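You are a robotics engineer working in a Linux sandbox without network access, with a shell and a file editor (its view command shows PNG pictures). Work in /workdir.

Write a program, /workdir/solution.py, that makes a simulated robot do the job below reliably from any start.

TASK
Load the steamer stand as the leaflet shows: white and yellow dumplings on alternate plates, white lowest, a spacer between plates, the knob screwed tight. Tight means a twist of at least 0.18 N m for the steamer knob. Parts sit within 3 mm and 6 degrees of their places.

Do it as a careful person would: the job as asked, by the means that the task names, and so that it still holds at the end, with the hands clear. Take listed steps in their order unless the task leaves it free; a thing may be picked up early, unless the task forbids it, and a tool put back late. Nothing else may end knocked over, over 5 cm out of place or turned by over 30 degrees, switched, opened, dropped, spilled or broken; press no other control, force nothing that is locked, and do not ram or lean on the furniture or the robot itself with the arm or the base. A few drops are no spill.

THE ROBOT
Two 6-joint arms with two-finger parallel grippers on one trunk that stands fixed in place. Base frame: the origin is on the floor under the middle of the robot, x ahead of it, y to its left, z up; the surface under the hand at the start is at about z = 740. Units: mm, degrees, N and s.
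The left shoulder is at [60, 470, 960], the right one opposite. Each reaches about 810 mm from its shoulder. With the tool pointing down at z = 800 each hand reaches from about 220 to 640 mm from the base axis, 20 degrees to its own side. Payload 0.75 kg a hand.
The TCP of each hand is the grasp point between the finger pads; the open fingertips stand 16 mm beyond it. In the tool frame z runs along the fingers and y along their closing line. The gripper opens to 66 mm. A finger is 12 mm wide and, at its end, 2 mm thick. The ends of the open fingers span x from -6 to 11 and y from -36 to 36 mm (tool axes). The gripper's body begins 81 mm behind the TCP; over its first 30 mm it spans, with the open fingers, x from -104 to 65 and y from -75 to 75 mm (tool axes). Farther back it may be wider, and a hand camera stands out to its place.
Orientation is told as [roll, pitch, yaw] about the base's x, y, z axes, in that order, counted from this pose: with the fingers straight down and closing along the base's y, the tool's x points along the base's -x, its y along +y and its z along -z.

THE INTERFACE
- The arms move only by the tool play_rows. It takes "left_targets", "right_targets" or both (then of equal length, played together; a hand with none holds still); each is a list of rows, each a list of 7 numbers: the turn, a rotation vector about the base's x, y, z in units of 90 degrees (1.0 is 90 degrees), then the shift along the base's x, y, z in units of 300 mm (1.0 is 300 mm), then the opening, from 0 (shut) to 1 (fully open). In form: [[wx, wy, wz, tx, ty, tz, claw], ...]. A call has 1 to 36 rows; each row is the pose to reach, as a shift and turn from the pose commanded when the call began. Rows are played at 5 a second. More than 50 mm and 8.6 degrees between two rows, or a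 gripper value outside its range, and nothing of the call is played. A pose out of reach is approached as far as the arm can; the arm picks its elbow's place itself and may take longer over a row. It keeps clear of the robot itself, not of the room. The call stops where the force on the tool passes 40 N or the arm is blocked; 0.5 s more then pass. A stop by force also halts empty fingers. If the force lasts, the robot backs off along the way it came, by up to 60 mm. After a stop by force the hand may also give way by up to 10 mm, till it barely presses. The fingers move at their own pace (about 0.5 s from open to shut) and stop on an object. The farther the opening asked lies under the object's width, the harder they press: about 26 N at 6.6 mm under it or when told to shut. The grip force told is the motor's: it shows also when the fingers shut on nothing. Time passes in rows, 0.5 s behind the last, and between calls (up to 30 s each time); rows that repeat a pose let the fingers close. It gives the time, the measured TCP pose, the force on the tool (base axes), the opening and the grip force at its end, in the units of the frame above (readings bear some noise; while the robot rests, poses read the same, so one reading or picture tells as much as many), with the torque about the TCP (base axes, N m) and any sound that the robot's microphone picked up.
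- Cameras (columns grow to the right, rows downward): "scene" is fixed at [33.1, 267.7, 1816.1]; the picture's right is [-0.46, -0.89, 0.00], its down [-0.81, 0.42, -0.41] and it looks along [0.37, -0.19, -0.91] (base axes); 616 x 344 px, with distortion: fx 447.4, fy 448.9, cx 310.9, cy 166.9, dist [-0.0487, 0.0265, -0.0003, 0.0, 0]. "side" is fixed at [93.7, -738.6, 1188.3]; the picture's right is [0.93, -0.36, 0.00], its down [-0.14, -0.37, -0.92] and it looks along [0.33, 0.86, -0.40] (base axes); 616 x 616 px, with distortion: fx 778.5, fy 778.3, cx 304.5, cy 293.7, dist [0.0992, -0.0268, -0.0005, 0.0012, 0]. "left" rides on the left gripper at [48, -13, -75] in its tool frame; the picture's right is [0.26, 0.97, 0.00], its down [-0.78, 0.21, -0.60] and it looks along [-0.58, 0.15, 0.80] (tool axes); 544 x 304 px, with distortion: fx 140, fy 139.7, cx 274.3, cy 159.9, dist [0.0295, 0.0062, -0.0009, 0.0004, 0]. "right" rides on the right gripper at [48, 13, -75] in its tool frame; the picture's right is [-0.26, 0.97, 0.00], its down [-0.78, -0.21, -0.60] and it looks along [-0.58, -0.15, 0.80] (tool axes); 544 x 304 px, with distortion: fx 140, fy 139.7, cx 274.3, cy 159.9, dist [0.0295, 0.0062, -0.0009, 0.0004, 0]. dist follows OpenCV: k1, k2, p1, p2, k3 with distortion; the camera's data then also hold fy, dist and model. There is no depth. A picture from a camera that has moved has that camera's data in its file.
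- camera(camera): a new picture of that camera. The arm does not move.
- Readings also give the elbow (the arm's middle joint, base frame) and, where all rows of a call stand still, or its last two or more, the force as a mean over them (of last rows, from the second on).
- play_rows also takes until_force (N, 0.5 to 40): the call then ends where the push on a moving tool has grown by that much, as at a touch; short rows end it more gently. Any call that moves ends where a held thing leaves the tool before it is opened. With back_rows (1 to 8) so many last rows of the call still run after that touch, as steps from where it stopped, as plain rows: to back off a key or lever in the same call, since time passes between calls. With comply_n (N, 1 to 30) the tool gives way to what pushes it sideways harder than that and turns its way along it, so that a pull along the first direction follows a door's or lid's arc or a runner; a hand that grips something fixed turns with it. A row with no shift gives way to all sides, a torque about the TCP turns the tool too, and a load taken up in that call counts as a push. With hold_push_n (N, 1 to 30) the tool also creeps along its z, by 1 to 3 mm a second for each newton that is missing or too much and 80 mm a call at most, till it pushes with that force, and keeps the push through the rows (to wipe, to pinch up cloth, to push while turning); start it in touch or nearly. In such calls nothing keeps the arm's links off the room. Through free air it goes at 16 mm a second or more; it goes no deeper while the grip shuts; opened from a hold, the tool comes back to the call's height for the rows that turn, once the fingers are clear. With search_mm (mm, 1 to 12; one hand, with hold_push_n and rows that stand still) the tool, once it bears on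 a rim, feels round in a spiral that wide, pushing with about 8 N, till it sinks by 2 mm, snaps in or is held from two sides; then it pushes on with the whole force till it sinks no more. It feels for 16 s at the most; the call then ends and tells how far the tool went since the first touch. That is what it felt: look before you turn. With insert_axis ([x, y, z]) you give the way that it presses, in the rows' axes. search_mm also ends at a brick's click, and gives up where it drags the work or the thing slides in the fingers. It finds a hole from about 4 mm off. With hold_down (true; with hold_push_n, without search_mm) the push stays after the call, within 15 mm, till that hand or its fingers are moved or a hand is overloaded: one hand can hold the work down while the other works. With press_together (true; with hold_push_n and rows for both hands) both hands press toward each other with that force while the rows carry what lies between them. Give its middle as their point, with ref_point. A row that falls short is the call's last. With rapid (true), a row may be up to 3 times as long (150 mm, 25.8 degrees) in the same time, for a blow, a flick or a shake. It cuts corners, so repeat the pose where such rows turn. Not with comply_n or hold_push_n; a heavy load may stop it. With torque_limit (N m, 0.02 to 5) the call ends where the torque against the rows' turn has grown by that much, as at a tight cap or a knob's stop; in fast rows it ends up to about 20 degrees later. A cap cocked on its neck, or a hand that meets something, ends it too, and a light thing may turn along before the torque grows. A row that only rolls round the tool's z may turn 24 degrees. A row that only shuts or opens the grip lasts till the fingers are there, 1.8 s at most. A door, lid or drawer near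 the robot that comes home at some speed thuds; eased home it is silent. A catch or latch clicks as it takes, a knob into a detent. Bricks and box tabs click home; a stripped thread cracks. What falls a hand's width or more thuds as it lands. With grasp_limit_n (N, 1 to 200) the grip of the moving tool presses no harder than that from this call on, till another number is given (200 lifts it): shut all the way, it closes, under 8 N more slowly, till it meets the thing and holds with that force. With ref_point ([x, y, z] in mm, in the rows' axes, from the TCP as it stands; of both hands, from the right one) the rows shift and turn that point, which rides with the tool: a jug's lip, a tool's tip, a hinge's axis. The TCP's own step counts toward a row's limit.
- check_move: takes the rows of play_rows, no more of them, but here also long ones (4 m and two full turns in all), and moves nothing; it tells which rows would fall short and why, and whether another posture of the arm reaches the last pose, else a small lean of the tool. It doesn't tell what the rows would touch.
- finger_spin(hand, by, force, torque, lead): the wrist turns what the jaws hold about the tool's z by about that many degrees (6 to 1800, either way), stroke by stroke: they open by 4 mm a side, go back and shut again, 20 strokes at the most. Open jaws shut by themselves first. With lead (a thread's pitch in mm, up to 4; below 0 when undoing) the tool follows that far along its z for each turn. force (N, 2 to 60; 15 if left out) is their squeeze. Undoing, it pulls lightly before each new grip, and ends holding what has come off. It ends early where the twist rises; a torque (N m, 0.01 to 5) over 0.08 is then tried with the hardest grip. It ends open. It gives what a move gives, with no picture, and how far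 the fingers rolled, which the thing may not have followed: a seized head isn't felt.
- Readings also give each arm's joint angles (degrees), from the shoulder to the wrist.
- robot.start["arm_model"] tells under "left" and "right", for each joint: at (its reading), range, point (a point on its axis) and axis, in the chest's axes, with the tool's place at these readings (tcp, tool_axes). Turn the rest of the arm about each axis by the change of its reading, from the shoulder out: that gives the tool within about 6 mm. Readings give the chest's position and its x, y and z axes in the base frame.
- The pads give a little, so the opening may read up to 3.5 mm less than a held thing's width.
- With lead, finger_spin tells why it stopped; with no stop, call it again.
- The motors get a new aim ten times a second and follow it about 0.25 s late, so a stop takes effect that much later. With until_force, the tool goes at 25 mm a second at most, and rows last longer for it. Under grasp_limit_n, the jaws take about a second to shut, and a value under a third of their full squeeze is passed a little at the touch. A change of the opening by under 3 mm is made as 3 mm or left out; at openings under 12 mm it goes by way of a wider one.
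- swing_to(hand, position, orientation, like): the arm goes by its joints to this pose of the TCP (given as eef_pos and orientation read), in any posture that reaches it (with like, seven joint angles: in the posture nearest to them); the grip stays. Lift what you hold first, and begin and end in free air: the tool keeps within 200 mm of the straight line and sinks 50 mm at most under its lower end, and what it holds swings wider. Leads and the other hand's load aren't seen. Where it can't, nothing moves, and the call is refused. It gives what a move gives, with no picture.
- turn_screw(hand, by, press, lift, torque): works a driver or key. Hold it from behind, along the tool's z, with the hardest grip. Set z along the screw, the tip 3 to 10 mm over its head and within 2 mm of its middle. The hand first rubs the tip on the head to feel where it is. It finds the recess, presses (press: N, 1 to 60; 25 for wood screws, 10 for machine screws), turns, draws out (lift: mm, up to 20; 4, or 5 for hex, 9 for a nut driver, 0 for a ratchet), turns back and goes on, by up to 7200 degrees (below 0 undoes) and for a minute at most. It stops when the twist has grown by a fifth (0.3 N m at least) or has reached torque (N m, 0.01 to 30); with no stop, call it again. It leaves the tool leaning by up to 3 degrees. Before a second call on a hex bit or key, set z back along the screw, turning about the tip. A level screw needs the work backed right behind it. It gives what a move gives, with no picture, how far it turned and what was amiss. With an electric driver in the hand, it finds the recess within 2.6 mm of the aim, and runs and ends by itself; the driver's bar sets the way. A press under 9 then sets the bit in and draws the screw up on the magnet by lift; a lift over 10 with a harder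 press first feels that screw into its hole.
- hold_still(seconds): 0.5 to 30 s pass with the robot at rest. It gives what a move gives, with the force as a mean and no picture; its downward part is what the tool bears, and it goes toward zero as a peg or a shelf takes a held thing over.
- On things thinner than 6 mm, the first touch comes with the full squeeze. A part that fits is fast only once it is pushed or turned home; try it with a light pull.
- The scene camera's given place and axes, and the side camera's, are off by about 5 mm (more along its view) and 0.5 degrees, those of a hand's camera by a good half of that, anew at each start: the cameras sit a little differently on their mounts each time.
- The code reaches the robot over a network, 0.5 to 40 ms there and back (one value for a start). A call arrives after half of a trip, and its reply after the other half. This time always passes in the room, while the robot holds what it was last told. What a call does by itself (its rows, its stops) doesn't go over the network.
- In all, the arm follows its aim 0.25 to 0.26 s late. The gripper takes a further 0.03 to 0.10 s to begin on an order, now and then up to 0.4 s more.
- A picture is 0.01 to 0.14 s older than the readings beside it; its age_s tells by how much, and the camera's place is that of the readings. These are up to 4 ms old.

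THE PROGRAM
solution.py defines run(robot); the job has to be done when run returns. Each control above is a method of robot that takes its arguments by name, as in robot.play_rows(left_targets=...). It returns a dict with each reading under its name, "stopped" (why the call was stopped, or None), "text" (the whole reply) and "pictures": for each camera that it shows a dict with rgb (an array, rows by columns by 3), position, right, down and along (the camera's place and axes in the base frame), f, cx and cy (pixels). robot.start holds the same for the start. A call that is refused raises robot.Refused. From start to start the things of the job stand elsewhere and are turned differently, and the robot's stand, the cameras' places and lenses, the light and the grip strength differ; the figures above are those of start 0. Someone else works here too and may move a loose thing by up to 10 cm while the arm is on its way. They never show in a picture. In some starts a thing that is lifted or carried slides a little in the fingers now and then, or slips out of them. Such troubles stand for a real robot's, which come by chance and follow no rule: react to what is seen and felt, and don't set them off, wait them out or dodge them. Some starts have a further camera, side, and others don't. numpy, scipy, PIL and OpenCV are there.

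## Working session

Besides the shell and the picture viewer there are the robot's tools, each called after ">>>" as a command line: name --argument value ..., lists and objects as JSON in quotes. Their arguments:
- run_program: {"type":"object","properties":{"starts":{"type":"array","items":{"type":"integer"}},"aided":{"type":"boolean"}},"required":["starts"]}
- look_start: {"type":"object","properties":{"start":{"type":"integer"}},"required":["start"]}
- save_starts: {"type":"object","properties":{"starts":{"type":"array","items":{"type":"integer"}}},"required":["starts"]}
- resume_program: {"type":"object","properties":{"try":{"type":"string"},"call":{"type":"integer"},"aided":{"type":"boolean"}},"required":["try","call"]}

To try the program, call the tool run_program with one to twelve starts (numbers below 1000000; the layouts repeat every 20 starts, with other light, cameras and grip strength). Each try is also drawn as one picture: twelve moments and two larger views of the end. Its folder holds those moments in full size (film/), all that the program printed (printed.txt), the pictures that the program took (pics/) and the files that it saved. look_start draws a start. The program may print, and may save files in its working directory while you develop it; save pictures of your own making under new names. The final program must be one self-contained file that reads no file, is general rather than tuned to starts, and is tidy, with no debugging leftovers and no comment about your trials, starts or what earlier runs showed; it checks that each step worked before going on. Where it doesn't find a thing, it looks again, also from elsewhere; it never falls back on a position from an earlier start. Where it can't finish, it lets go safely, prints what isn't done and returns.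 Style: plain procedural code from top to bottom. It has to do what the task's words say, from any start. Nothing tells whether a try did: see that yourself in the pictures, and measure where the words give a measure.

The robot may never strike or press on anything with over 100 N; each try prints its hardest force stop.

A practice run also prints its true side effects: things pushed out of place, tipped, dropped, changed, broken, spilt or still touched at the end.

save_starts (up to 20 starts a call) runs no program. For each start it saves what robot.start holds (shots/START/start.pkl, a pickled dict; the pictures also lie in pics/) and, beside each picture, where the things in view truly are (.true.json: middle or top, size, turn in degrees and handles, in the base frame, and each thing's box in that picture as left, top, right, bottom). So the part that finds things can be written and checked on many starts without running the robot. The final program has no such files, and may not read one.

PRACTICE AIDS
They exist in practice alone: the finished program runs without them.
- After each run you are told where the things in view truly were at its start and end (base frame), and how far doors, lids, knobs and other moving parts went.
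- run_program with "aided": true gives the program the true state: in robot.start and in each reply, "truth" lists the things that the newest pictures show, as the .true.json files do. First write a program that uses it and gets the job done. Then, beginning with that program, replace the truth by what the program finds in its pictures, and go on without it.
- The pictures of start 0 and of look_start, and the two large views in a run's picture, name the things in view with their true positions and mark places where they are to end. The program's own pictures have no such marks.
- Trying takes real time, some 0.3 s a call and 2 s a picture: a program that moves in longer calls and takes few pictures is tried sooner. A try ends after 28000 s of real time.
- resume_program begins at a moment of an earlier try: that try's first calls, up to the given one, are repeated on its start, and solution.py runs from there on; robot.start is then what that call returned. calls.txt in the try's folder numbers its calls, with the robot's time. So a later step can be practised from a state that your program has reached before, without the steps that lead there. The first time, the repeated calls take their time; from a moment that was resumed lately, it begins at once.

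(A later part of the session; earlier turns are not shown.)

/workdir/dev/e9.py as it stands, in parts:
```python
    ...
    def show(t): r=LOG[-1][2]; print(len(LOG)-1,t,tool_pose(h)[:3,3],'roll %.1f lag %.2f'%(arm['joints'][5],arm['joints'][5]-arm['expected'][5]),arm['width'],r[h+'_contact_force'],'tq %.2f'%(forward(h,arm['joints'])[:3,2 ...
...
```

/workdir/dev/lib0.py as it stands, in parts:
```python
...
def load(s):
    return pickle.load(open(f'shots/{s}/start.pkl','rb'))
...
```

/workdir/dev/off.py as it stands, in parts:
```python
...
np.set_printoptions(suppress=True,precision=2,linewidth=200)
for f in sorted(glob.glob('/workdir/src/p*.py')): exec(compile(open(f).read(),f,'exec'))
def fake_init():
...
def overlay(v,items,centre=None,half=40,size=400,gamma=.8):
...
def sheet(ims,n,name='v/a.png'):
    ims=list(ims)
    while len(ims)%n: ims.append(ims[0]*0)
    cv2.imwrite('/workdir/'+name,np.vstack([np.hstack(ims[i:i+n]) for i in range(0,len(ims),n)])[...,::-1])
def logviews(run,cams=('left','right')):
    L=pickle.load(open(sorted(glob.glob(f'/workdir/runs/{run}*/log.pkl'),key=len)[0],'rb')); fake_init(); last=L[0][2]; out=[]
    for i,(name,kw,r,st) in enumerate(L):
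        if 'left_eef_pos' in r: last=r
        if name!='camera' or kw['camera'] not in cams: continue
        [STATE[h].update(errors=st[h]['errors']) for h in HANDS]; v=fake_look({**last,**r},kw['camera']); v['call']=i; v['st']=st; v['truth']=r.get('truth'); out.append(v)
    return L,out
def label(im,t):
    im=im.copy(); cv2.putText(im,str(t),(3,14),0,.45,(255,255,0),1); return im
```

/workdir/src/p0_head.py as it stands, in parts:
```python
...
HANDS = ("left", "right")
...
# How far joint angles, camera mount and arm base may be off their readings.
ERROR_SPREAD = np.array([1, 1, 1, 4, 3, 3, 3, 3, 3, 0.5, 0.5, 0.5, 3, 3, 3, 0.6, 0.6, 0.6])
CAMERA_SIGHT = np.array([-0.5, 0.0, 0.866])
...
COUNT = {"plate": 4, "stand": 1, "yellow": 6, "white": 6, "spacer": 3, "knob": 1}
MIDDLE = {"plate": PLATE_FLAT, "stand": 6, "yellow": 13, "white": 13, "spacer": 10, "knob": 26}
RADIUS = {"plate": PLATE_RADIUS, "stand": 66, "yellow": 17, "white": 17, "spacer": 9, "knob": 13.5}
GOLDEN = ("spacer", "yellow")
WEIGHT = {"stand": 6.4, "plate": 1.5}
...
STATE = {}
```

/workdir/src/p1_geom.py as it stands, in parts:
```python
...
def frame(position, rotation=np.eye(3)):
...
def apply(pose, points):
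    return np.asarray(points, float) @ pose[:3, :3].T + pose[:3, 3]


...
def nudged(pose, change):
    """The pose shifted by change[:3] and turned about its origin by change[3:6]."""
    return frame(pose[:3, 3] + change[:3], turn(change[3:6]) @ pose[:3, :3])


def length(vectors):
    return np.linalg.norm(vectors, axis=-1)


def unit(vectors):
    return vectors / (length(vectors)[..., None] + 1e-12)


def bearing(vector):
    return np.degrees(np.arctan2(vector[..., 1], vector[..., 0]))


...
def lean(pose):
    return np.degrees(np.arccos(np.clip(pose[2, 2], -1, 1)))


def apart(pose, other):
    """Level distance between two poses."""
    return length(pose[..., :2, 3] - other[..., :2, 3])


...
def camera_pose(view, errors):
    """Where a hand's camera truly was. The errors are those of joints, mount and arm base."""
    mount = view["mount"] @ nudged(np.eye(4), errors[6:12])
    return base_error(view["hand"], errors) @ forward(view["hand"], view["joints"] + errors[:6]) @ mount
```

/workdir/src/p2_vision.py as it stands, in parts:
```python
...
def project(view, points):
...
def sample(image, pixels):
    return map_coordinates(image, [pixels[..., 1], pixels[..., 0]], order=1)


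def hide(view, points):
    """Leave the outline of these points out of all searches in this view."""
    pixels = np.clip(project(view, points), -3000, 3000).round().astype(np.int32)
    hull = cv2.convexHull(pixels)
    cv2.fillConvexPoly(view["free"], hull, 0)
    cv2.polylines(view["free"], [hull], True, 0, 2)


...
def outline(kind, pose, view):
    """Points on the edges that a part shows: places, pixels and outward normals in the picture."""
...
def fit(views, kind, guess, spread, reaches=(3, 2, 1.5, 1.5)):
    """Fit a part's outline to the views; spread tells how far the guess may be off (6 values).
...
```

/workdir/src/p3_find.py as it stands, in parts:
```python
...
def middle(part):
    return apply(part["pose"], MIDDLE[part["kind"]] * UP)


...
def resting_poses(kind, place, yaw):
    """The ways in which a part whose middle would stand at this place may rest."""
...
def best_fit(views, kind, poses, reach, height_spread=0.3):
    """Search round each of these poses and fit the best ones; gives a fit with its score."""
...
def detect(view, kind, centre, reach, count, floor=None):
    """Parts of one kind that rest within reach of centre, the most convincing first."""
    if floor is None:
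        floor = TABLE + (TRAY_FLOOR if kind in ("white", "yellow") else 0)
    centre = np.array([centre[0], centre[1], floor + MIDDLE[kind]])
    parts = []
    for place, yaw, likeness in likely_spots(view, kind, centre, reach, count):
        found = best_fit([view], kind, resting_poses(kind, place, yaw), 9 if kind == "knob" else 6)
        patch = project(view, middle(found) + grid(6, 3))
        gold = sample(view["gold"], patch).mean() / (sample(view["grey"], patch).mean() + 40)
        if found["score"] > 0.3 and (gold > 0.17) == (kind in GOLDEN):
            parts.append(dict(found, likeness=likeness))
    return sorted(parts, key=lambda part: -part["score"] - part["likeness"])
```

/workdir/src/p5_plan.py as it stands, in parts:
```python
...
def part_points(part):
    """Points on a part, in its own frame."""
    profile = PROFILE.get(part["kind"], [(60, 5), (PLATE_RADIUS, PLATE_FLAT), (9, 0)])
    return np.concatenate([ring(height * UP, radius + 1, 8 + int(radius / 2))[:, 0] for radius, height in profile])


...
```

View /workdir/v/a.png

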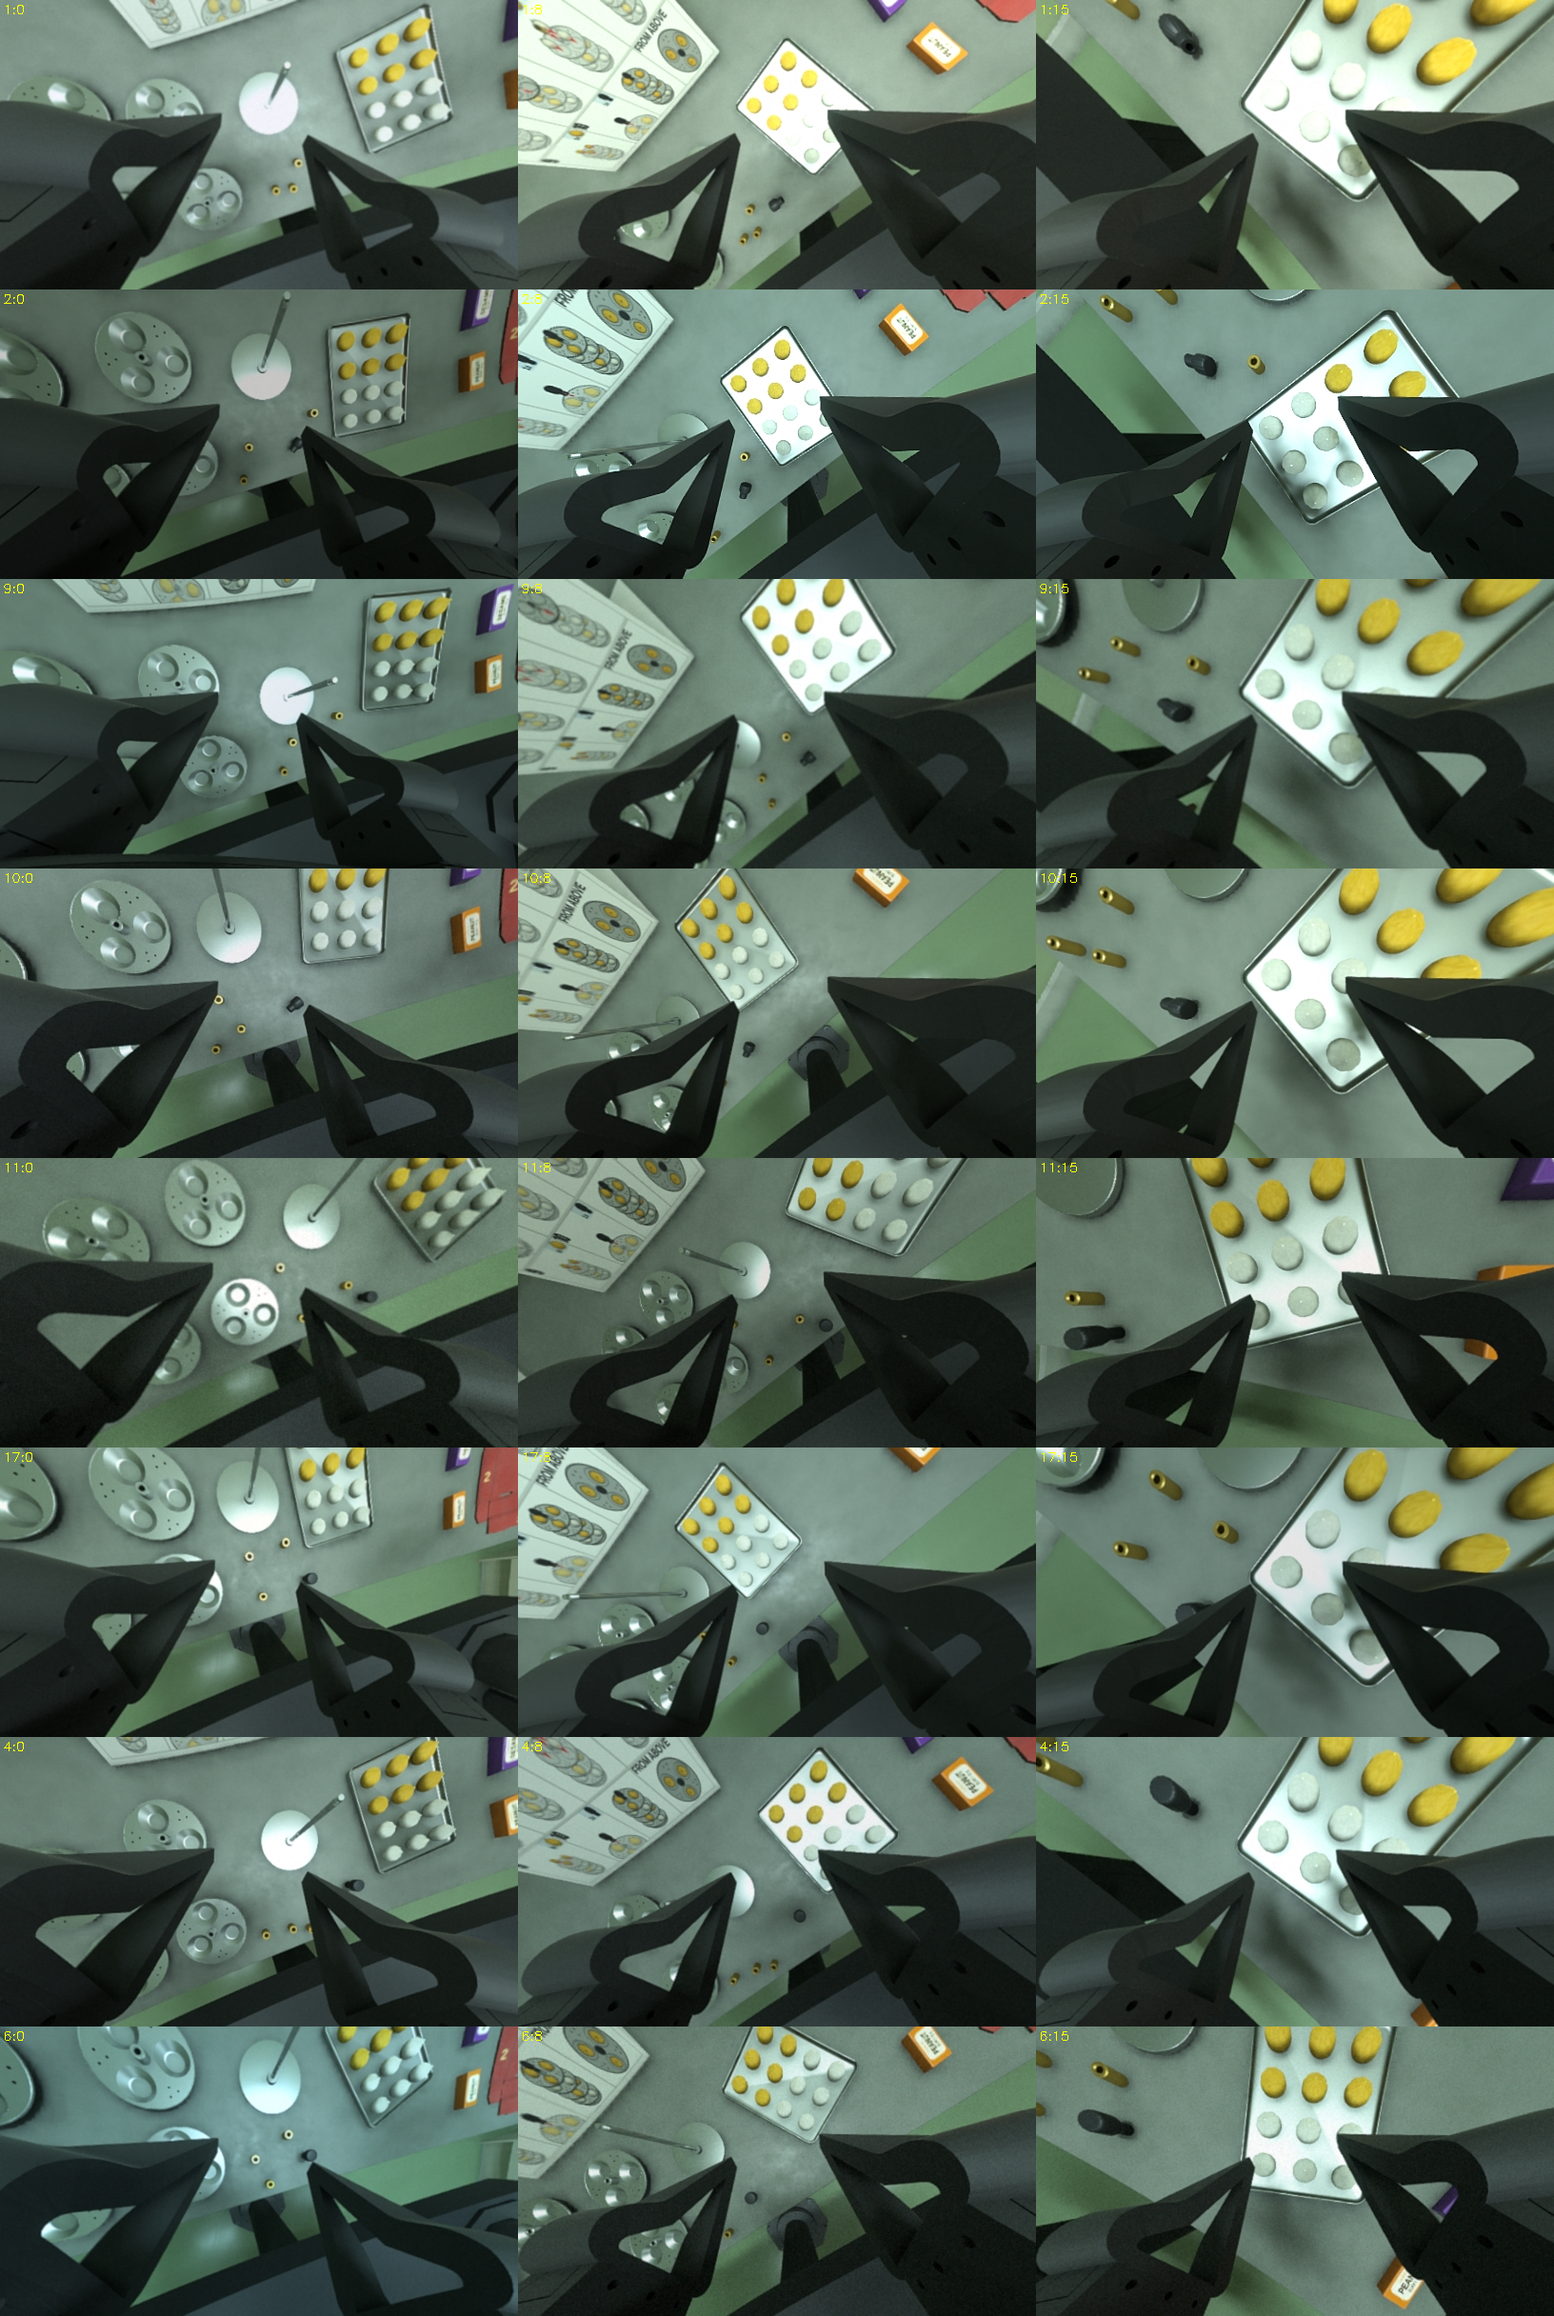

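```bash
cd /workdir && cat > src/p6_survey.py <<'E'


# -------------------------------------------------- calibration and survey

def sighting(view, part):
    """Where a view shows a part and how surely, both in the camera's own frame."""
    large = RADIUS[part["kind"]] > 30
    found = fit([view], part["kind"], part["pose"], [8, 8, 12, 3 * large, 3 * large, 8 * (part["kind"] == "plate")])
    information = found["information"] * np.outer(*[[1, 1, 1, large, large, large]] * 2)
    noise = np.diag([0.3, 0.3, 0.5, 0.7, 0.7, 100]) ** 2
    sight = part["pose"][:3, 3] - view["pose"][:3, 3]
    noise[:3, :3] += np.outer(sight, sight) * (0.003 if large else 0.05) ** 2
    information = np.linalg.solve(np.eye(6) + information @ noise, information)
    axes = np.kron(np.eye(2), view["pose"][:3, :3])
    return view, np.linalg.inv(view["pose"]) @ found["pose"], axes.T @ information @ axes


def calibrate(views, marks):
    """Find the errors of both arms at which all sightings of each mark agree on one place."""
    values = np.concatenate([STATE[hand]["errors"] for hand in HANDS] + [mark["pose"][:2, 3] for mark in marks])
    prior = np.r_[np.tile(ERROR_SPREAD, 2) ** -2, np.zeros(2 * len(marks))]
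    for scale in (100, 30, 10, 5, 3, 3):
        normal, pull = np.diag(prior + 1e-4), prior * values
        for view in views:
            errors = values[18 * HANDS.index(view["hand"]):][:18]
            view["trials"] = np.linalg.inv([camera_pose(view, errors + 0.01 * e) for e in np.eye(19, 18)])
        for k, mark in enumerate(marks):
            place = np.r_[values[36 + 2 * k:][:2], mark["pose"][2, 3], 1]
            for view, seen, information in mark["sightings"]:
                misses = np.c_[view["trials"][:, :3] @ place - seen[:3, 3],
                               np.degrees(np.cross(seen[:3, 2], view["trials"][:, :3, 2]))]
                slopes = np.zeros((6, len(values)))
                slopes[:, 18 * HANDS.index(view["hand"]):][:, :18] = (misses[:18] - misses[18]).T / 0.01
                slopes[:3, 36 + 2 * k:][:, :2] = view["trials"][18, :3, :2]
                weighted = slopes.T @ information / (1 + misses[18] @ information @ misses[18] / scale ** 2)
                normal += weighted @ slopes
                pull += weighted @ misses[18]
        values = values - np.linalg.solve(normal, pull)
    for k, hand in enumerate(HANDS):
        STATE[hand]["errors"] = values[18 * k:][:18]
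    for k, mark in enumerate(marks):
        mark["pose"][:2, 3] = values[36 + 2 * k:][:2]
    for view in views:
        view["pose"] = camera_pose(view, STATE[view["hand"]]["errors"])


def landmarks(views, kinds, gate):
    """Parts of these kinds that several views show, each with its sightings."""
    marks = []
    for view in views:
        for kind in kinds:
            for part in detect(view, kind, view["pose"][:3, 3], 380, COUNT[kind] + 2):
                same = [mark for mark in marks if mark["kind"] == kind and apart(mark["pose"], part["pose"]) < gate]
                if not same:
                    marks.append(dict(part, sightings=[]))
                (same or marks)[-1]["sightings"].append(sighting(view, part))
    return [mark for mark in marks if len(mark["sightings"]) > 1]
E
cat > dev/d4.py <<'E'
from off import *
import time,sys
for s in map(int,sys.argv[1:]):
    L,V=logviews(f'015_start{s}'); W=V[:14]; print('==',s)
    for kinds,gate in ((('plate','stand'),60),(('plate','stand','yellow'),20)):
        t=time.time(); M=landmarks(W,kinds,gate); calibrate(W,M)
        print(' ',' '.join('%s(%d,%d)%d+%d'%(m['kind'][0],*m['pose'][:2,3],*[sum(x[0]['hand']==h for x in m['sightings']) for h in HANDS]) for m in M),'%.0fs'%(time.time()-t))
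        print(*[STATE[h]['errors'][:9].round(1) for h in HANDS])
    for v in V: v['pose']=camera_pose(v,STATE[v['hand']]['errors'])
    M=landmarks(V,kinds,10); calibrate(V,M); print(*[STATE[h]['errors'][:9].round(1) for h in HANDS])
    pickle.dump({h:STATE[h]['errors'] for h in HANDS},open(f'dev/err{s}.pkl','wb'))
E
export OMP_NUM_THREADS=1 OPENBLAS_NUM_THREADS=1; python dev/d4.py 1 2 9 10 > /tmp/a & python dev/d4.py 11 17 4 6 >/tmp/b; wait; cat /tmp/a /tmp/b
```

```text
== 1
  p(303,216)5+0 p(503,235)6+0 s(469,20)4+3 p(550,411)5+0 p(308,409)5+0 s(547,425)2+0 s(313,215)1+1 p(303,218)2+2 p(486,-279)0+2 p(477,-209)0+2 12s
[ 0.   0.7  0.  -3.6  2.7  0.5 -2.1 -0.6 -1.4] [ 0.7  0.1 -0.3 -1.6  0.9  1.3 -0.7 -1.7  5. ]
  p(299,215)7+2 p(500,232)7+1 s(464,16)4+4 y(432,-194)1+5 y(491,-187)1+7 y(497,-245)1+5 y(439,-251)1+5 y(503,-302)1+5 y(322,-7)4+3 y(263,23)4+2 y(268,61)5+2 p(549,407)5+0 p(307,408)5+0 y(446,-309)0+5 p(479,-282)0+2 17s
[ 0.6  0.7  0.  -3.6  2.7  0.6 -1.6 -1.2 -1.8] [ 0.5 -0.3 -0.2 -1.4  1.2  0.9 -1.1 -0.9  4.6]
[ 0.4  0.4  0.3 -3.5  2.5  0.5 -1.8 -0.4 -1. ] [ 0.5  0.1 -0.2 -1.4  1.1  0.8 -1.6 -1.7  4.8]
== 2
  p(569,218)7+2 p(365,229)7+2 s(519,6)4+3 p(363,409)6+0 p(575,429)5+0 p(516,-10)0+2 12s
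[-0.6 -0.2  0.1 -0.2  1.   1.7 -0.7 -2.1 -0.8] [-0.3 -0.4 -0.4 -0.9  1.  -4.1  6.4 -2.9  1.3]
  p(565,210)7+2 p(361,225)7+2 s(511,0)4+4 y(458,-186)1+5 y(517,-191)1+6 y(452,-243)1+5 y(510,-250)1+5 y(447,-302)1+5 y(394,-91)1+2 p(362,405)5+0 p(574,422)5+0 y(287,110)3+2 y(351,77)2+1 y(504,-307)0+5 16s
[ 0.1 -0.1  0.1 -0.2  0.9  1.7 -0.6 -2.2 -0.8] [-0.1 -0.1  0.1 -0.3  1.5 -3.2  2.1  0.6  3.2]
[ 0.1  0.3  0.  -0.2  0.9  1.6 -0.3 -2.5 -0.7] [-0.1 -0.6  0.4 -0.3  1.4 -3.2  2.1 -0.   3.9]
== 9
  p(305,172)6+1 p(495,176)7+2 p(380,-291)2+0 s(415,-39)3+4 p(523,403)5+0 p(313,356)6+1 s(322,353)1+1 p(367,-351)0+2 p(308,177)0+3 p(428,-49)0+2 12s
[ 0.2 -0.  -0.5 -0.8  1.4  1.8  1.7  0.2 -4.5] [-0.5  0.  -0.2  4.5  0.5  3.6 -2.9 -1.2 -1.9]
  p(306,173)6+3 p(497,178)7+2 p(384,-295)2+2 s(418,-37)3+6 y(474,-276)1+5 y(533,-286)1+6 y(316,-23)5+6 y(346,-145)2+4 y(243,17)5+4 p(523,405)5+0 p(314,358)6+1 y(678,-70)1+1 y(521,-344)0+5 p(507,-302)0+2 y(454,-390)0+5 y(464,-332)0+5 y(511,-400)0+4 p(428,-37)0+2 17s
[-0.   0.3 -0.7 -0.8  1.4  1.8  1.8 -0.1 -4.8] [-1.1 -0.  -0.4  4.9  0.4  2.4 -1.2 -2.7  1.5]
[ 0.   0.2 -0.6 -0.8  1.4  1.8  1.8 -0.1 -5.1] [-1.1 -0.1 -0.2  5.   0.3  2.4 -1.2 -2.5  1.5]
== 10
  p(605,249)7+1 p(527,-141)2+2 s(575,63)4+4 s(596,248)2+0 p(415,280)6+2 p(409,481)5+0 p(588,488)3+0 12s
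[ 0.  -0.1  0.1 -2.9  1.   2.8 -1.  -1.4  3.8] [ 0.   0.   0.1  0.6 -0.6  3.  -2.4 -2.3  1.8]
  p(603,244)7+1 s(571,59)5+5 s(593,242)2+0 y(608,-137)4+6 y(598,-194)1+6 y(589,-252)1+5 y(433,124)5+1 p(413,278)6+2 p(410,480)4+0 p(567,59)2+0 y(667,-147)2+4 p(589,483)3+0 y(369,98)3+1 y(331,164)4+2 y(645,-261)0+4 y(655,-205)0+6 17s
[ 0.5  0.8 -0.3 -2.9  1.1  2.6 -0.7 -1.4  3.3] [ 0.1 -0.5 -0.3  0.4 -0.1  3.2 -1.4 -0.9  5.3]
[ 0.4  0.4  0.1 -2.8  0.9  2.8 -1.  -1.9  4.2] [ 0.1 -0.5 -0.2  0.5 -0.1  3.2 -1.3 -1.   5.9]
== 11
  p(372,72)7+3 p(600,55)6+5 p(593,262)6+1 s(508,-148)2+7 p(368,264)5+2 p(508,-148)0+2 p(483,-399)0+2 12s
[ 0.   0.3 -0.4  0.6 -1.9 -5.6  2.2  2.3  4.9] [-0.3 -1.   0.4 -0.  -1.4  1.  -0.1 -3.7  1.2]
  p(372,73)7+3 p(600,56)6+5 p(594,262)6+1 s(508,-147)2+7 s(590,57)1+1 y(339,-171)2+2 p(369,265)6+2 y(314,-45)1+2 y(434,-29)1+2 p(503,-149)1+2 y(451,-367)0+5 y(506,-343)0+5 y(473,-419)0+5 y(528,-398)0+5 y(550,-451)0+3 y(497,-474)0+2 s(378,69)0+2 17s
[-0.   0.3 -0.4  0.6 -1.9 -5.7  2.3  2.1  5.1] [-0.3 -0.9  0.1 -0.  -1.2  0.9  0.5 -3.3  3. ]
[ 0.   0.3 -0.4  0.6 -1.9 -5.7  2.3  2.1  5.7] [-0.3 -0.9  0.2 -0.  -1.2  0.9  0.6 -3.2  3.8]
== 17
  p(598,166)6+1 s(571,-15)3+3 s(594,167)2+1 p(419,170)6+1 p(420,351)6+0 p(631,360)4+0 11s
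[-0.5 -0.2 -0.1  2.7 -1.3  0.7  2.6  0.1 -2.5] [-0.5 -0.   0.6 -2.2  1.2  1.  -2.  -3.6 -2.1]
  p(596,164)6+2 p(417,170)7+1 s(566,-16)5+3 s(584,163)1+1 y(589,-153)4+6 y(591,-211)2+6 y(593,-270)1+5 y(454,-73)2+4 p(419,351)6+0 y(649,-151)4+5 y(361,18)3+2 p(630,358)4+0 y(448,24)4+1 y(649,-210)1+5 y(650,-267)0+3 17s
[-0.2 -0.3 -0.1  2.8 -1.3  0.5  2.8  0.4 -2.7] [-0.1  0.2 -0.4 -2.5  2.5  1.5 -1.  -5.1  4.2]
[-0.2 -0.  -0.2  2.8 -1.3  0.5  2.6 -0.2 -2.1] [-0.2 -0.4  0.1 -2.4  2.3  1.7 -0.4 -4.2  4.1]
== 4
  p(317,175)7+3 p(528,185)7+2 s(449,-59)3+7 p(499,394)5+0 p(317,355)6+1 p(456,-53)1+2 p(488,-283)0+2 p(473,-356)0+2 p(357,-307)0+2 12s
[ 0.8 -0.1 -0.2 -3.2 -0.2 -0.   0.6 -1.6  6.3] [ 0.7 -0.7  0.4 -2.5 -0.7 -3.5  1.6 -2.1 -2.7]
  p(317,176)7+2 p(529,187)7+2 s(450,-57)3+7 y(514,-260)1+5 y(455,-265)1+5 y(257,4)4+2 y(272,67)5+3 p(499,395)5+0 p(317,357)6+1 y(238,-32)2+1 p(457,-51)1+2 p(492,-284)0+3 y(522,-375)0+4 y(517,-319)0+5 y(465,-380)0+6 y(460,-322)0+6 p(475,-350)0+2 17s
[ 0.7  0.  -0.2 -3.2 -0.2 -0.1  0.9 -1.4  5.7] [ 0.7  0.1 -0.2 -2.4 -0.6 -3.6  2.2 -1.3 -0.7]
[ 0.7 -0.  -0.1 -3.2 -0.3  0.   0.7 -1.3  6. ] [ 0.7 -0.5  0.  -2.4 -0.6 -3.7  2.3 -2.  -0.3]
== 6
  p(600,168)5+2 p(417,169)7+2 p(476,-314)1+3 s(547,-46)3+4 s(589,166)2+1 p(412,378)6+0 p(603,387)3+0 p(602,163)0+2 12s
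[-0.5  0.2 -0.3  3.6 -0.1  1.6 -2.4 -2.5  7.2] [ 1.1  0.2  0.6 -4.7 -0.8 -5.  -0.8 -0.1 -2.2]
  p(601,171)6+4 p(418,171)7+2 s(550,-42)3+5 s(591,168)1+1 y(550,-243)1+5 y(604,-216)1+5 y(575,-294)1+4 y(335,18)5+1 p(413,379)6+0 p(603,389)4+0 y(397,39)2+1 y(431,-59)1+3 y(628,-270)0+4 y(653,-321)0+5 y(602,-347)0+4 16s
[-0.7  0.5 -0.6  3.6  0.1  1.6 -2.1 -2.6  7.1] [ 0.9 -0.5 -0.3 -4.4 -0.5 -5.6  2.2  1.3  1.4]
[-0.8  0.3 -0.4  3.6  0.   1.5 -2.  -2.8  7.9] [ 0.9 -0.4 -0.2 -4.3 -0.5 -5.6  1.7  1.4  1.1]
```

```bash
cd /workdir && cat > dev/d5.py <<'E'
from off import *
rows={h:[] for h in HANDS}
for s in (1,2,9,10,11,17,4,6):
    L,V=logviews(f'015_start{s}'); E=pickle.load(open(f'dev/err{s}.pkl','rb'))
    for h in HANDS:
        W=[v for v in V if v['hand']==h]; im=np.mean([v['raw'].mean(2) for v in W],0)
        v=dict(W[-1],pose=W[-1]['mount']@nudged(np.eye(4),E[h][6:12]))
        if h=='left': print(s,W[-1]['mount'][:3,3],v['focal'],v['centre'],E[h][6:].round(1))
        o=[]
        for side in (-1,1):
            z,x=np.meshgrid(np.arange(26,-14,-.25),np.arange(-20,20,.25),indexing='ij')
            P=np.stack([x,0*x+side*33,z],-1); a=sample(im,project(v,P)); a=(255*(a/a.max())**.6).astype(np.uint8); a=np.dstack([a]*3)
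            a[40,::4]=255,0,0; a[::4,80]=255,0,0; o.append(a)
        rows[h].append(label(np.vstack(o),s))
sheet(rows['left']+rows['right'],8)
E
python dev/d5.py
```

```text
1 [ 48.19 -13.45 -75.5 ] [140.  139.7] [273.8 159.4] [-1.8 -0.4 -1.   0.2  0.   0.   0.1 -1.5  2.3  0.3 -0.4 -0.2]
2 [ 48.21 -13.31 -75.76] [140.  139.7] [273.8 159.4] [-0.3 -2.5 -0.7 -0.3 -0.1 -0.1 -0.1  0.2  0.1 -0.2 -0.2 -0. ]
9 [ 48.18 -13.44 -75.56] [140.  139.7] [273.8 159.4] [ 1.8 -0.1 -5.1 -0.3  0.1 -0.  -0.6  2.1  0.8 -0.1  0.3 -0. ]
10 [ 48.15 -13.47 -75.43] [140.  139.7] [273.8 159.4] [-1.  -1.9  4.2 -0.   0.1  0.  -0.1 -1.2  1.3  0.2 -0.3 -0.1]
11 [ 48.04 -13.35 -75.46] [140.  139.7] [273.8 159.4] [ 2.3  2.1  5.7 -0.2 -0.1  0.  -0.2 -0.1  0.1 -0.1 -0.1 -0. ]
17 [ 48.28 -13.48 -75.49] [140.  139.7] [273.8 159.4] [ 2.6 -0.2 -2.1 -0.1  0.3  0.2  0.  -1.1  0.7  0.   0.1  0.1]
4 [ 48.18 -13.41 -75.48] [140.  139.7] [273.8 159.4] [ 0.7 -1.3  6.   0.   0.2  0.1  0.  -1.7 -0.1  0.1  0.1 -0.2]
6 [ 48.27 -13.39 -75.64] [140.  139.7] [273.8 159.4] [-2.  -2.8  7.9 -0.2 -0.1 -0.1  0.9 -0.   0.4 -0.1 -0.1  0.3]
```

View /workdir/v/a.png

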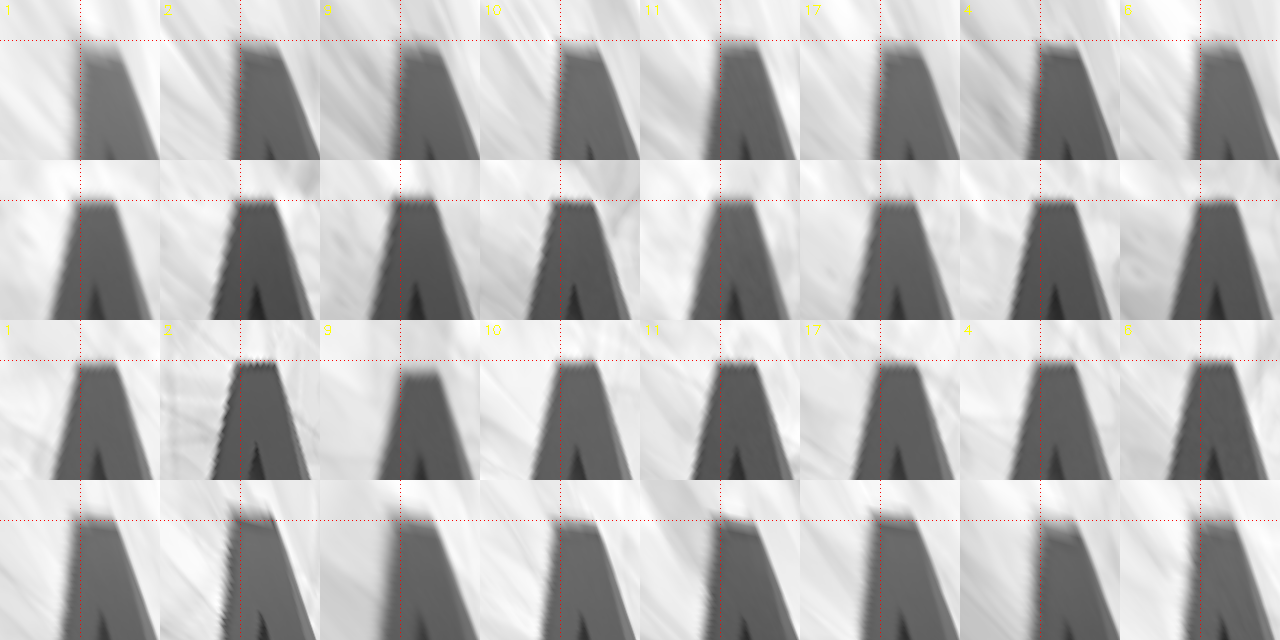

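```bash
cd /workdir && python - <<'E'
def sub(f,a,b):
    s=open(f).read(); assert a in s,(f,a); open(f,'w').write(s.replace(a,b))
sub('src/p0_head.py','[1, 1, 1, 4, 3, 3, 3, 3, 3, 0.5, 0.5, 0.5, 3, 3, 3, 0.6, 0.6, 0.6]','[0.7, 0.7, 0.7, 4, 3, 4, 2, 2, 4, 0.4, 0.4, 0.4, 2, 2, 1, 0.3, 0.3, 0.3]')
sub('src/p6_survey.py','''                same = [mark''','''                if part["score"] < (0.6 if kind in GOLDEN else 0.4):
                    continue
                same = [mark''')
E
cat > dev/sub.py <<'E'
def sub(f,a,b):
    import glob
    f=glob.glob(f'/workdir/src/{f}*.py')[0]; s=open(f).read(); assert s.count(a)>=1,(f,a); open(f,'w').write(s.replace(a,b))
def redef(name,text):
    import glob,re
    for f in glob.glob('/workdir/src/p*.py'):
        s=open(f).read(); m=re.search(r'^def %s\(.*?(?=\n\n\n|\n*\Z)'%name,s,re.S|re.M)
        if m:
            if text.strip(): s=s[:m.start()]+text.strip('\n')+s[m.end():]
            else: s=s[:m.start()-3]+s[m.end():]
            open(f,'w').write(s); return
    raise KeyError(name)
E
cat >> src/p3_find.py <<'E'


def masked(view, parts):
    view = dict(view, free=view["free"].copy())
    for part in parts:
        points = apply(part["pose"], part_points(part))
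        if part["kind"] == "stand":
            hide(view, points[length(part_points(part)[:, :2]) < 6])
            points = points[part_points(part)[:, 2] < 16]
        hide(view, points)
    return view


def uncovered(view, part):
    """The view without what stands in front of this part."""
    eye, spot = view["pose"][:3, 3], middle(part)
    return masked(view, [other for other in STATE["parts"] if other is not part and (
        middle(other)[2] > spot[2] + 1 if min(RADIUS[other["kind"]], 30) < RADIUS[part["kind"]] > 30
        or RADIUS[other["kind"]] > 30 else length(middle(other) - eye) < length(spot - eye))])


def shown(view, part):
    """The share of a part's outline that the view can show."""
    steep = unit(view["pose"][:3, 3] - middle(part))[2] > 0.4
    return steep * sample(view["free"], outline(part["kind"], part["pose"], view)[1]).mean()


def best_views(views, part, most=3):
    chosen = []
    for view in sorted(views, key=lambda view: length(view["pose"][:3, 3] - middle(part))):
        if len(chosen) < most and shown(view, part) > 0.6 and shown(uncovered(view, part), part) > 0.5:
            chosen.append(uncovered(view, part))
    return chosen


def known(*kinds):
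    return [part for part in STATE["parts"] if part["kind"] in kinds]


def overlap(part, other):
    return length(middle(part) - middle(other)) < 0.8 * (RADIUS[part["kind"]] + RADIUS[other["kind"]])


def find(views, kind):
    """Add the parts of this kind that are missing, as far as two or more views agree on them."""
    candidates = []
    for view in views:
        candidates += detect(masked(view, STATE["parts"]), kind, view["pose"][:3, 3], 330, COUNT[kind] + 2)
    tried, fits = [], []
    for part in sorted(candidates, key=lambda part: -part["score"]):
        if all(length(middle(part) - middle(other)) > 6 for other in tried):
            tried.append(part)
            chosen = best_views(views, part, 4)
            if len(chosen) > 1:
                place = np.r_[middle(part)[:2], part["floor"] + MIDDLE[kind]]
                fits.append(best_fit(chosen, kind, resting_poses(kind, place, bearing(part["pose"][:3, 0])), 6))
    fits.sort(key=lambda part: -part["score"])
    print(kind, ' '.join('(%d,%d)%.2f%s'%(*middle(p)[:2],p['score'],'L'*int(lean(p['pose'])>20)) for p in fits[:COUNT[kind]+3]))
    for part in fits:
        if len(known(kind)) < COUNT[kind] and part["score"] > 0.4:
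            if not any(overlap(part, other) for other in STATE["parts"]):
                STATE["parts"].append({"kind": kind, "pose": part["pose"], "placed": False})
E
python - <<'E'
import sys; sys.path.insert(0,'dev')
from sub import *
sub('p3','likeness=likeness))','likeness=likeness, floor=floor))')
redef('uncovered','''
def uncovered(view, part):
    """The view without what stands in front of this part."""
    eye, spot = view["pose"][:3, 3], middle(part)
    in_front = []
    for other in STATE["parts"]:
        if part["kind"] in FLAT:
            nearer = middle(other)[2] > spot[2] + 1
        elif other["kind"] in FLAT:
            nearer = other["pose"][2, 3] > spot[2] - 5
        else:
            nearer = length(middle(other) - eye) < length(spot - eye)
        if nearer and other is not part:
            in_front.append(other)
    return masked(view, in_front)
''')
sub('p0','GOLDEN =','FLAT = ("plate", "stand")\nSOFT = ("white", "yellow")\nGOLDEN =')
sub('p6','RADIUS[part["kind"]] > 30','part["kind"] in FLAT')
E
cat > dev/d4.py <<'E'
from off import *
import time,sys
ims=[]
for s in map(int,sys.argv[1:]):
    L,V=logviews(f'015_start{s}'); W=V[:14]; print('==',s); t=time.time()
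    for kinds,gate in ((FLAT,60),(('plate','stand','yellow'),20)):
        calibrate(W,landmarks(W,kinds,gate))
    print(*[STATE[h]['errors'][:9].round(1) for h in HANDS],'%.0fs'%(time.time()-t))
    for k in ('plate','stand','yellow','knob','spacer','white'): find(W,k)
    print(len(STATE['parts']),'%.0fs'%(time.time()-t))
    pickle.dump(({h:STATE[h]['errors'] for h in HANDS},STATE['parts']),open(f'dev/cen{s}.pkl','wb'))
E
export OMP_NUM_THREADS=1 OPENBLAS_NUM_THREADS=1; python dev/d4.py 1 2 9 10 > /tmp/a & python dev/d4.py 11 17 4 6 >/tmp/b; wait; cat /tmp/a /tmp/b | sed 's/)0\./)./g'
```

```text
== 1
[ 0.6  0.4  0.  -3.6  2.8  0.6 -1.5 -1.2 -1.2] [ 0.6 -0.1 -0.2 -1.4  1.2  0.9 -1.  -1.2  4.9] 27s
plate (500,232).85 (300,215).84 (307,408).69 (549,407).67 (470,-212).30 (345,-230).22 (307,408).21
stand (464,16).64 (361,-236).16
yellow (503,-301).97 (447,-309).97 (433,-194).97 (491,-186).97 (439,-250).97 (497,-245).97 (264,28).28 (324,-3).28 (324,-4).28
knob (288,-61).88L (292,-63).48 (293,-64).40 (287,-66).37L
spacer (318,-6).71 (318,-6).71 (318,-6).70 (271,61).67 (271,61).67 (262,21).63
white (327,-266).66 (332,-321).65 (321,-207).61 (388,-312).59 (382,-258).51 (517,-315).49 (291,-61).47 (376,-201).46 (501,-171).42
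21 94s
== 2
[ 0.1 -0.1  0.1 -0.2  1.   1.7 -0.6 -2.2 -0.7] [-0.1 -0.   0.1 -0.3  1.5 -3.3  2.4  1.1  3.3] 26s
plate (361,225).93 (565,210).85 (361,405).83 (575,422).70 (371,-257).21 (508,-10).15 (353,-315).12
stand (512,0).69
yellow (447,-301).96 (504,-306).96 (458,-186).95 (452,-243).95 (517,-191).94 (510,-250).92 (381,-87).30 (360,78).29 (287,110).28
knob (329,-40).91L (328,-40).89L (329,-39).43 (333,-18).25L
spacer (280,109).86 (353,76).73 (387,-90).71 (336,-504).30L
white (339,-234).69 (401,-181).69 (388,-292).62 (394,-236).61 (331,-289).61 (345,-175).57 (331,-289).56 (333,-286).54 (345,-175).52
21 91s
== 9
[ 0.   0.1 -0.6 -0.8  1.4  1.8  1.7 -0.  -4.7] [-1.3 -0.1 -0.3  5.   0.4  2.5 -0.8 -2.7  1.8] 26s
plate (306,173).90 (496,178).90 (313,358).82 (523,405).77 (379,-298).30 (379,-299).30 (503,-305).29
stand (417,-37).70 (498,-313).09
yellow (474,-276).96 (464,-332).95 (454,-390).95 (533,-286).94 (521,-344).92 (510,-400).90 (346,-148).32 (346,-148).32 (346,-148).32
knob (268,-147).87L (268,-147).87L (273,588).53L (142,-562).31L
spacer (244,18).81 (310,-20).66 (310,-20).66 (339,-146).64 (339,-146).63 (309,-20).62
white (363,-255).91 (418,-266).90 (352,-314).88 (407,-321).83 (340,-368).79 (396,-377).77 (273,-140).49 (279,574).38 (641,-84).37
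21 93s
== 10
[ 0.5  0.3 -0.1 -2.9  1.1  2.7 -0.8 -1.4  4. ] [ 0.2 -0.3 -0.3  0.4 -0.1  3.2 -1.6 -0.8  6. ] 27s
plate (413,279).94 (603,246).83 (590,485).71 (410,481).68 (517,-199).25 (572,67).22 (224,-23).05
stand (572,61).68
yellow (599,-193).93 (608,-137).93 (589,-251).93 (645,-260).91 (667,-146).91 (655,-204).90 (431,125).32 (343,168).30 (373,101).29
knob (385,-39).90L (385,-39).90L (142,233).24L (563,-414).22L
spacer (365,100).80 (337,166).79 (337,166).79 (438,126).78 (439,126).77 (395,-453).31L
white (544,-182).75 (544,-182).75 (555,-127).68 (555,-126).68 (488,-175).68 (476,-231).67 (556,-126).67 (531,-238).67 (552,-126).60
21 87s
== 11
[ 0.   0.3 -0.4  0.6 -1.9 -5.7  1.9  1.9  5.1] [-0.3 -0.7  0.1 -0.  -1.3  0.9  0.5 -3.3  3. ] 24s
plate (369,265).91 (372,73).90 (600,56).80 (593,263).76 (484,-391).31 (444,-410).30 (513,-143).22
stand (508,-147).72
yellow (451,-366).96 (506,-343).95 (550,-450).93 (497,-473).93 (528,-398).92 (473,-419).91 (439,-30).28 (438,-30).28 (312,-39).28
knob (291,-206).90 (291,-206).90 (152,-173).26L (245,-24).20L
spacer (335,-172).88 (307,-43).78 (434,-36).74 (334,467).19L (328,471).12L
white (370,-465).80 (420,-440).73 (347,-410).71 (390,-518).71 (390,-517).70 (399,-389).70 (443,-494).64 (289,-196).62 (292,-200).50
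21 85s
== 17
[-0.3 -0.2 -0.2  2.8 -1.3  0.5  2.8  0.4 -2.7] [-0.1  0.1 -0.5 -2.5  2.6  1.5 -0.9 -5.4  4.5] 28s
plate (417,170).94 (419,350).89 (596,164).81 (510,-229).27 (633,-174).27 (634,-188).24 (621,-121).22
stand (565,-15).74 (626,-230).10
yellow (590,-153).94 (592,-210).93 (594,-269).93 (650,-151).91 (650,-210).90 (651,-267).86 (455,-75).37 (454,-73).35 (360,21).32
knob (365,-109).91 (520,-535).26L (291,254).25L (601,576).24L
spacer (357,13).75 (357,13).72 (358,14).71 (358,14).71 (451,18).71 (451,18).71
white (535,-211).71 (479,-273).67 (536,-268).64 (535,-210).63 (535,-210).63 (535,-154).62 (535,-154).61 (477,-157).59 (477,-157).59
20 89s
== 4
[ 0.8  0.1 -0.2 -3.2 -0.2 -0.   0.7 -1.4  6.2] [ 0.8 -0.2 -0.  -2.4 -0.6 -3.7  2.1 -1.5 -0.5] 25s
plate (317,176).92 (499,395).83 (317,356).79 (528,186).79 (490,-284).28 (479,-353).26 (456,-49).18
stand (450,-57).68
yellow (455,-265).95 (514,-260).95 (518,-319).95 (460,-322).95 (465,-381).95 (522,-376).92 (269,73).28 (256,10).27 (260,-2).27
knob (304,-166).88 (304,-166).88 (276,587).57L (192,-61).24L
spacer (265,66).90 (255,3).87 (255,3).87 (237,-39).77 (364,-556).37L (690,34).36L
white (399,-270).86 (342,-275).80 (402,-326).79 (406,-383).70 (347,-334).66 (350,-389).64 (304,-157).55 (525,-245).40 (699,165).36
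21 89s
== 6
[-0.9  0.2 -0.5  3.6  0.1  1.6 -1.9 -2.6  7.3] [ 1.1 -0.2 -0.4 -4.3 -0.5 -5.7  2.1  1.1  1.3] 26s
plate (418,171).95 (413,380).86 (601,172).83 (603,390).67 (590,-245).29 (591,-246).28 (483,-315).28
stand (549,-42).75
yellow (575,-293).94 (603,-215).94 (550,-242).93 (602,-346).93 (628,-269).92 (653,-320).90 (393,37).28 (426,-56).27 (333,19).27
knob (377,-92).93 (377,-92).83 (528,-529).24L (575,586).22L
spacer (335,12).83 (398,32).79 (433,-53).73 (433,-53).72 (466,-560).20L
white (476,-347).71 (449,-292).68 (502,-268).63 (377,-83).61 (525,-316).61 (548,-370).60 (497,-395).49 (497,-395).49 (547,-542).37
21 86s
```

```bash
cd /workdir && cat > dev/d6.py <<'E'
from off import *
ims=[]
for s in (1,2,9,10):
    L,V=logviews(f'015_start{s}'); E,STATE['parts']=pickle.load(open(f'dev/cen{s}.pkl','rb'))
    for v in V: v['pose']=camera_pose(v,E[v['hand']])
    k=known('knob')[0]; W=best_views(V,k,8); f=fit(W,'knob',k['pose'],[3,3,3,10,10,10],(2,1.5,1.5,1.5)); print(f['pose'][:3,3],lean(f['pose']),bearing(f['pose'][:3,2]),f['share'],bearing(k['pose'][:3,2]))
    ims+=[overlay(v,[('knob',f['pose'])],None,28,220) for v in W[:3]]
sheet(ims,6)
E
python dev/d6.py
```

```text
[287.47 -87.91 755.34] 93.6548546613914 87.30229186197221 0.8753541076487252 86.42969914736557
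[314.94 -18.95 754.06] 91.72379244719299 -56.770951475916576 0.9054878048780488 -56.80841800642765
[ 269.07 -121.99  754.55] 90.46339232857669 -91.3975671205268 0.8591352859135286 -91.53619634241743
[374.91 -15.72 753.46] 88.3897693333442 -65.89244406803736 0.8591954022988506 -67.06657529943769
```

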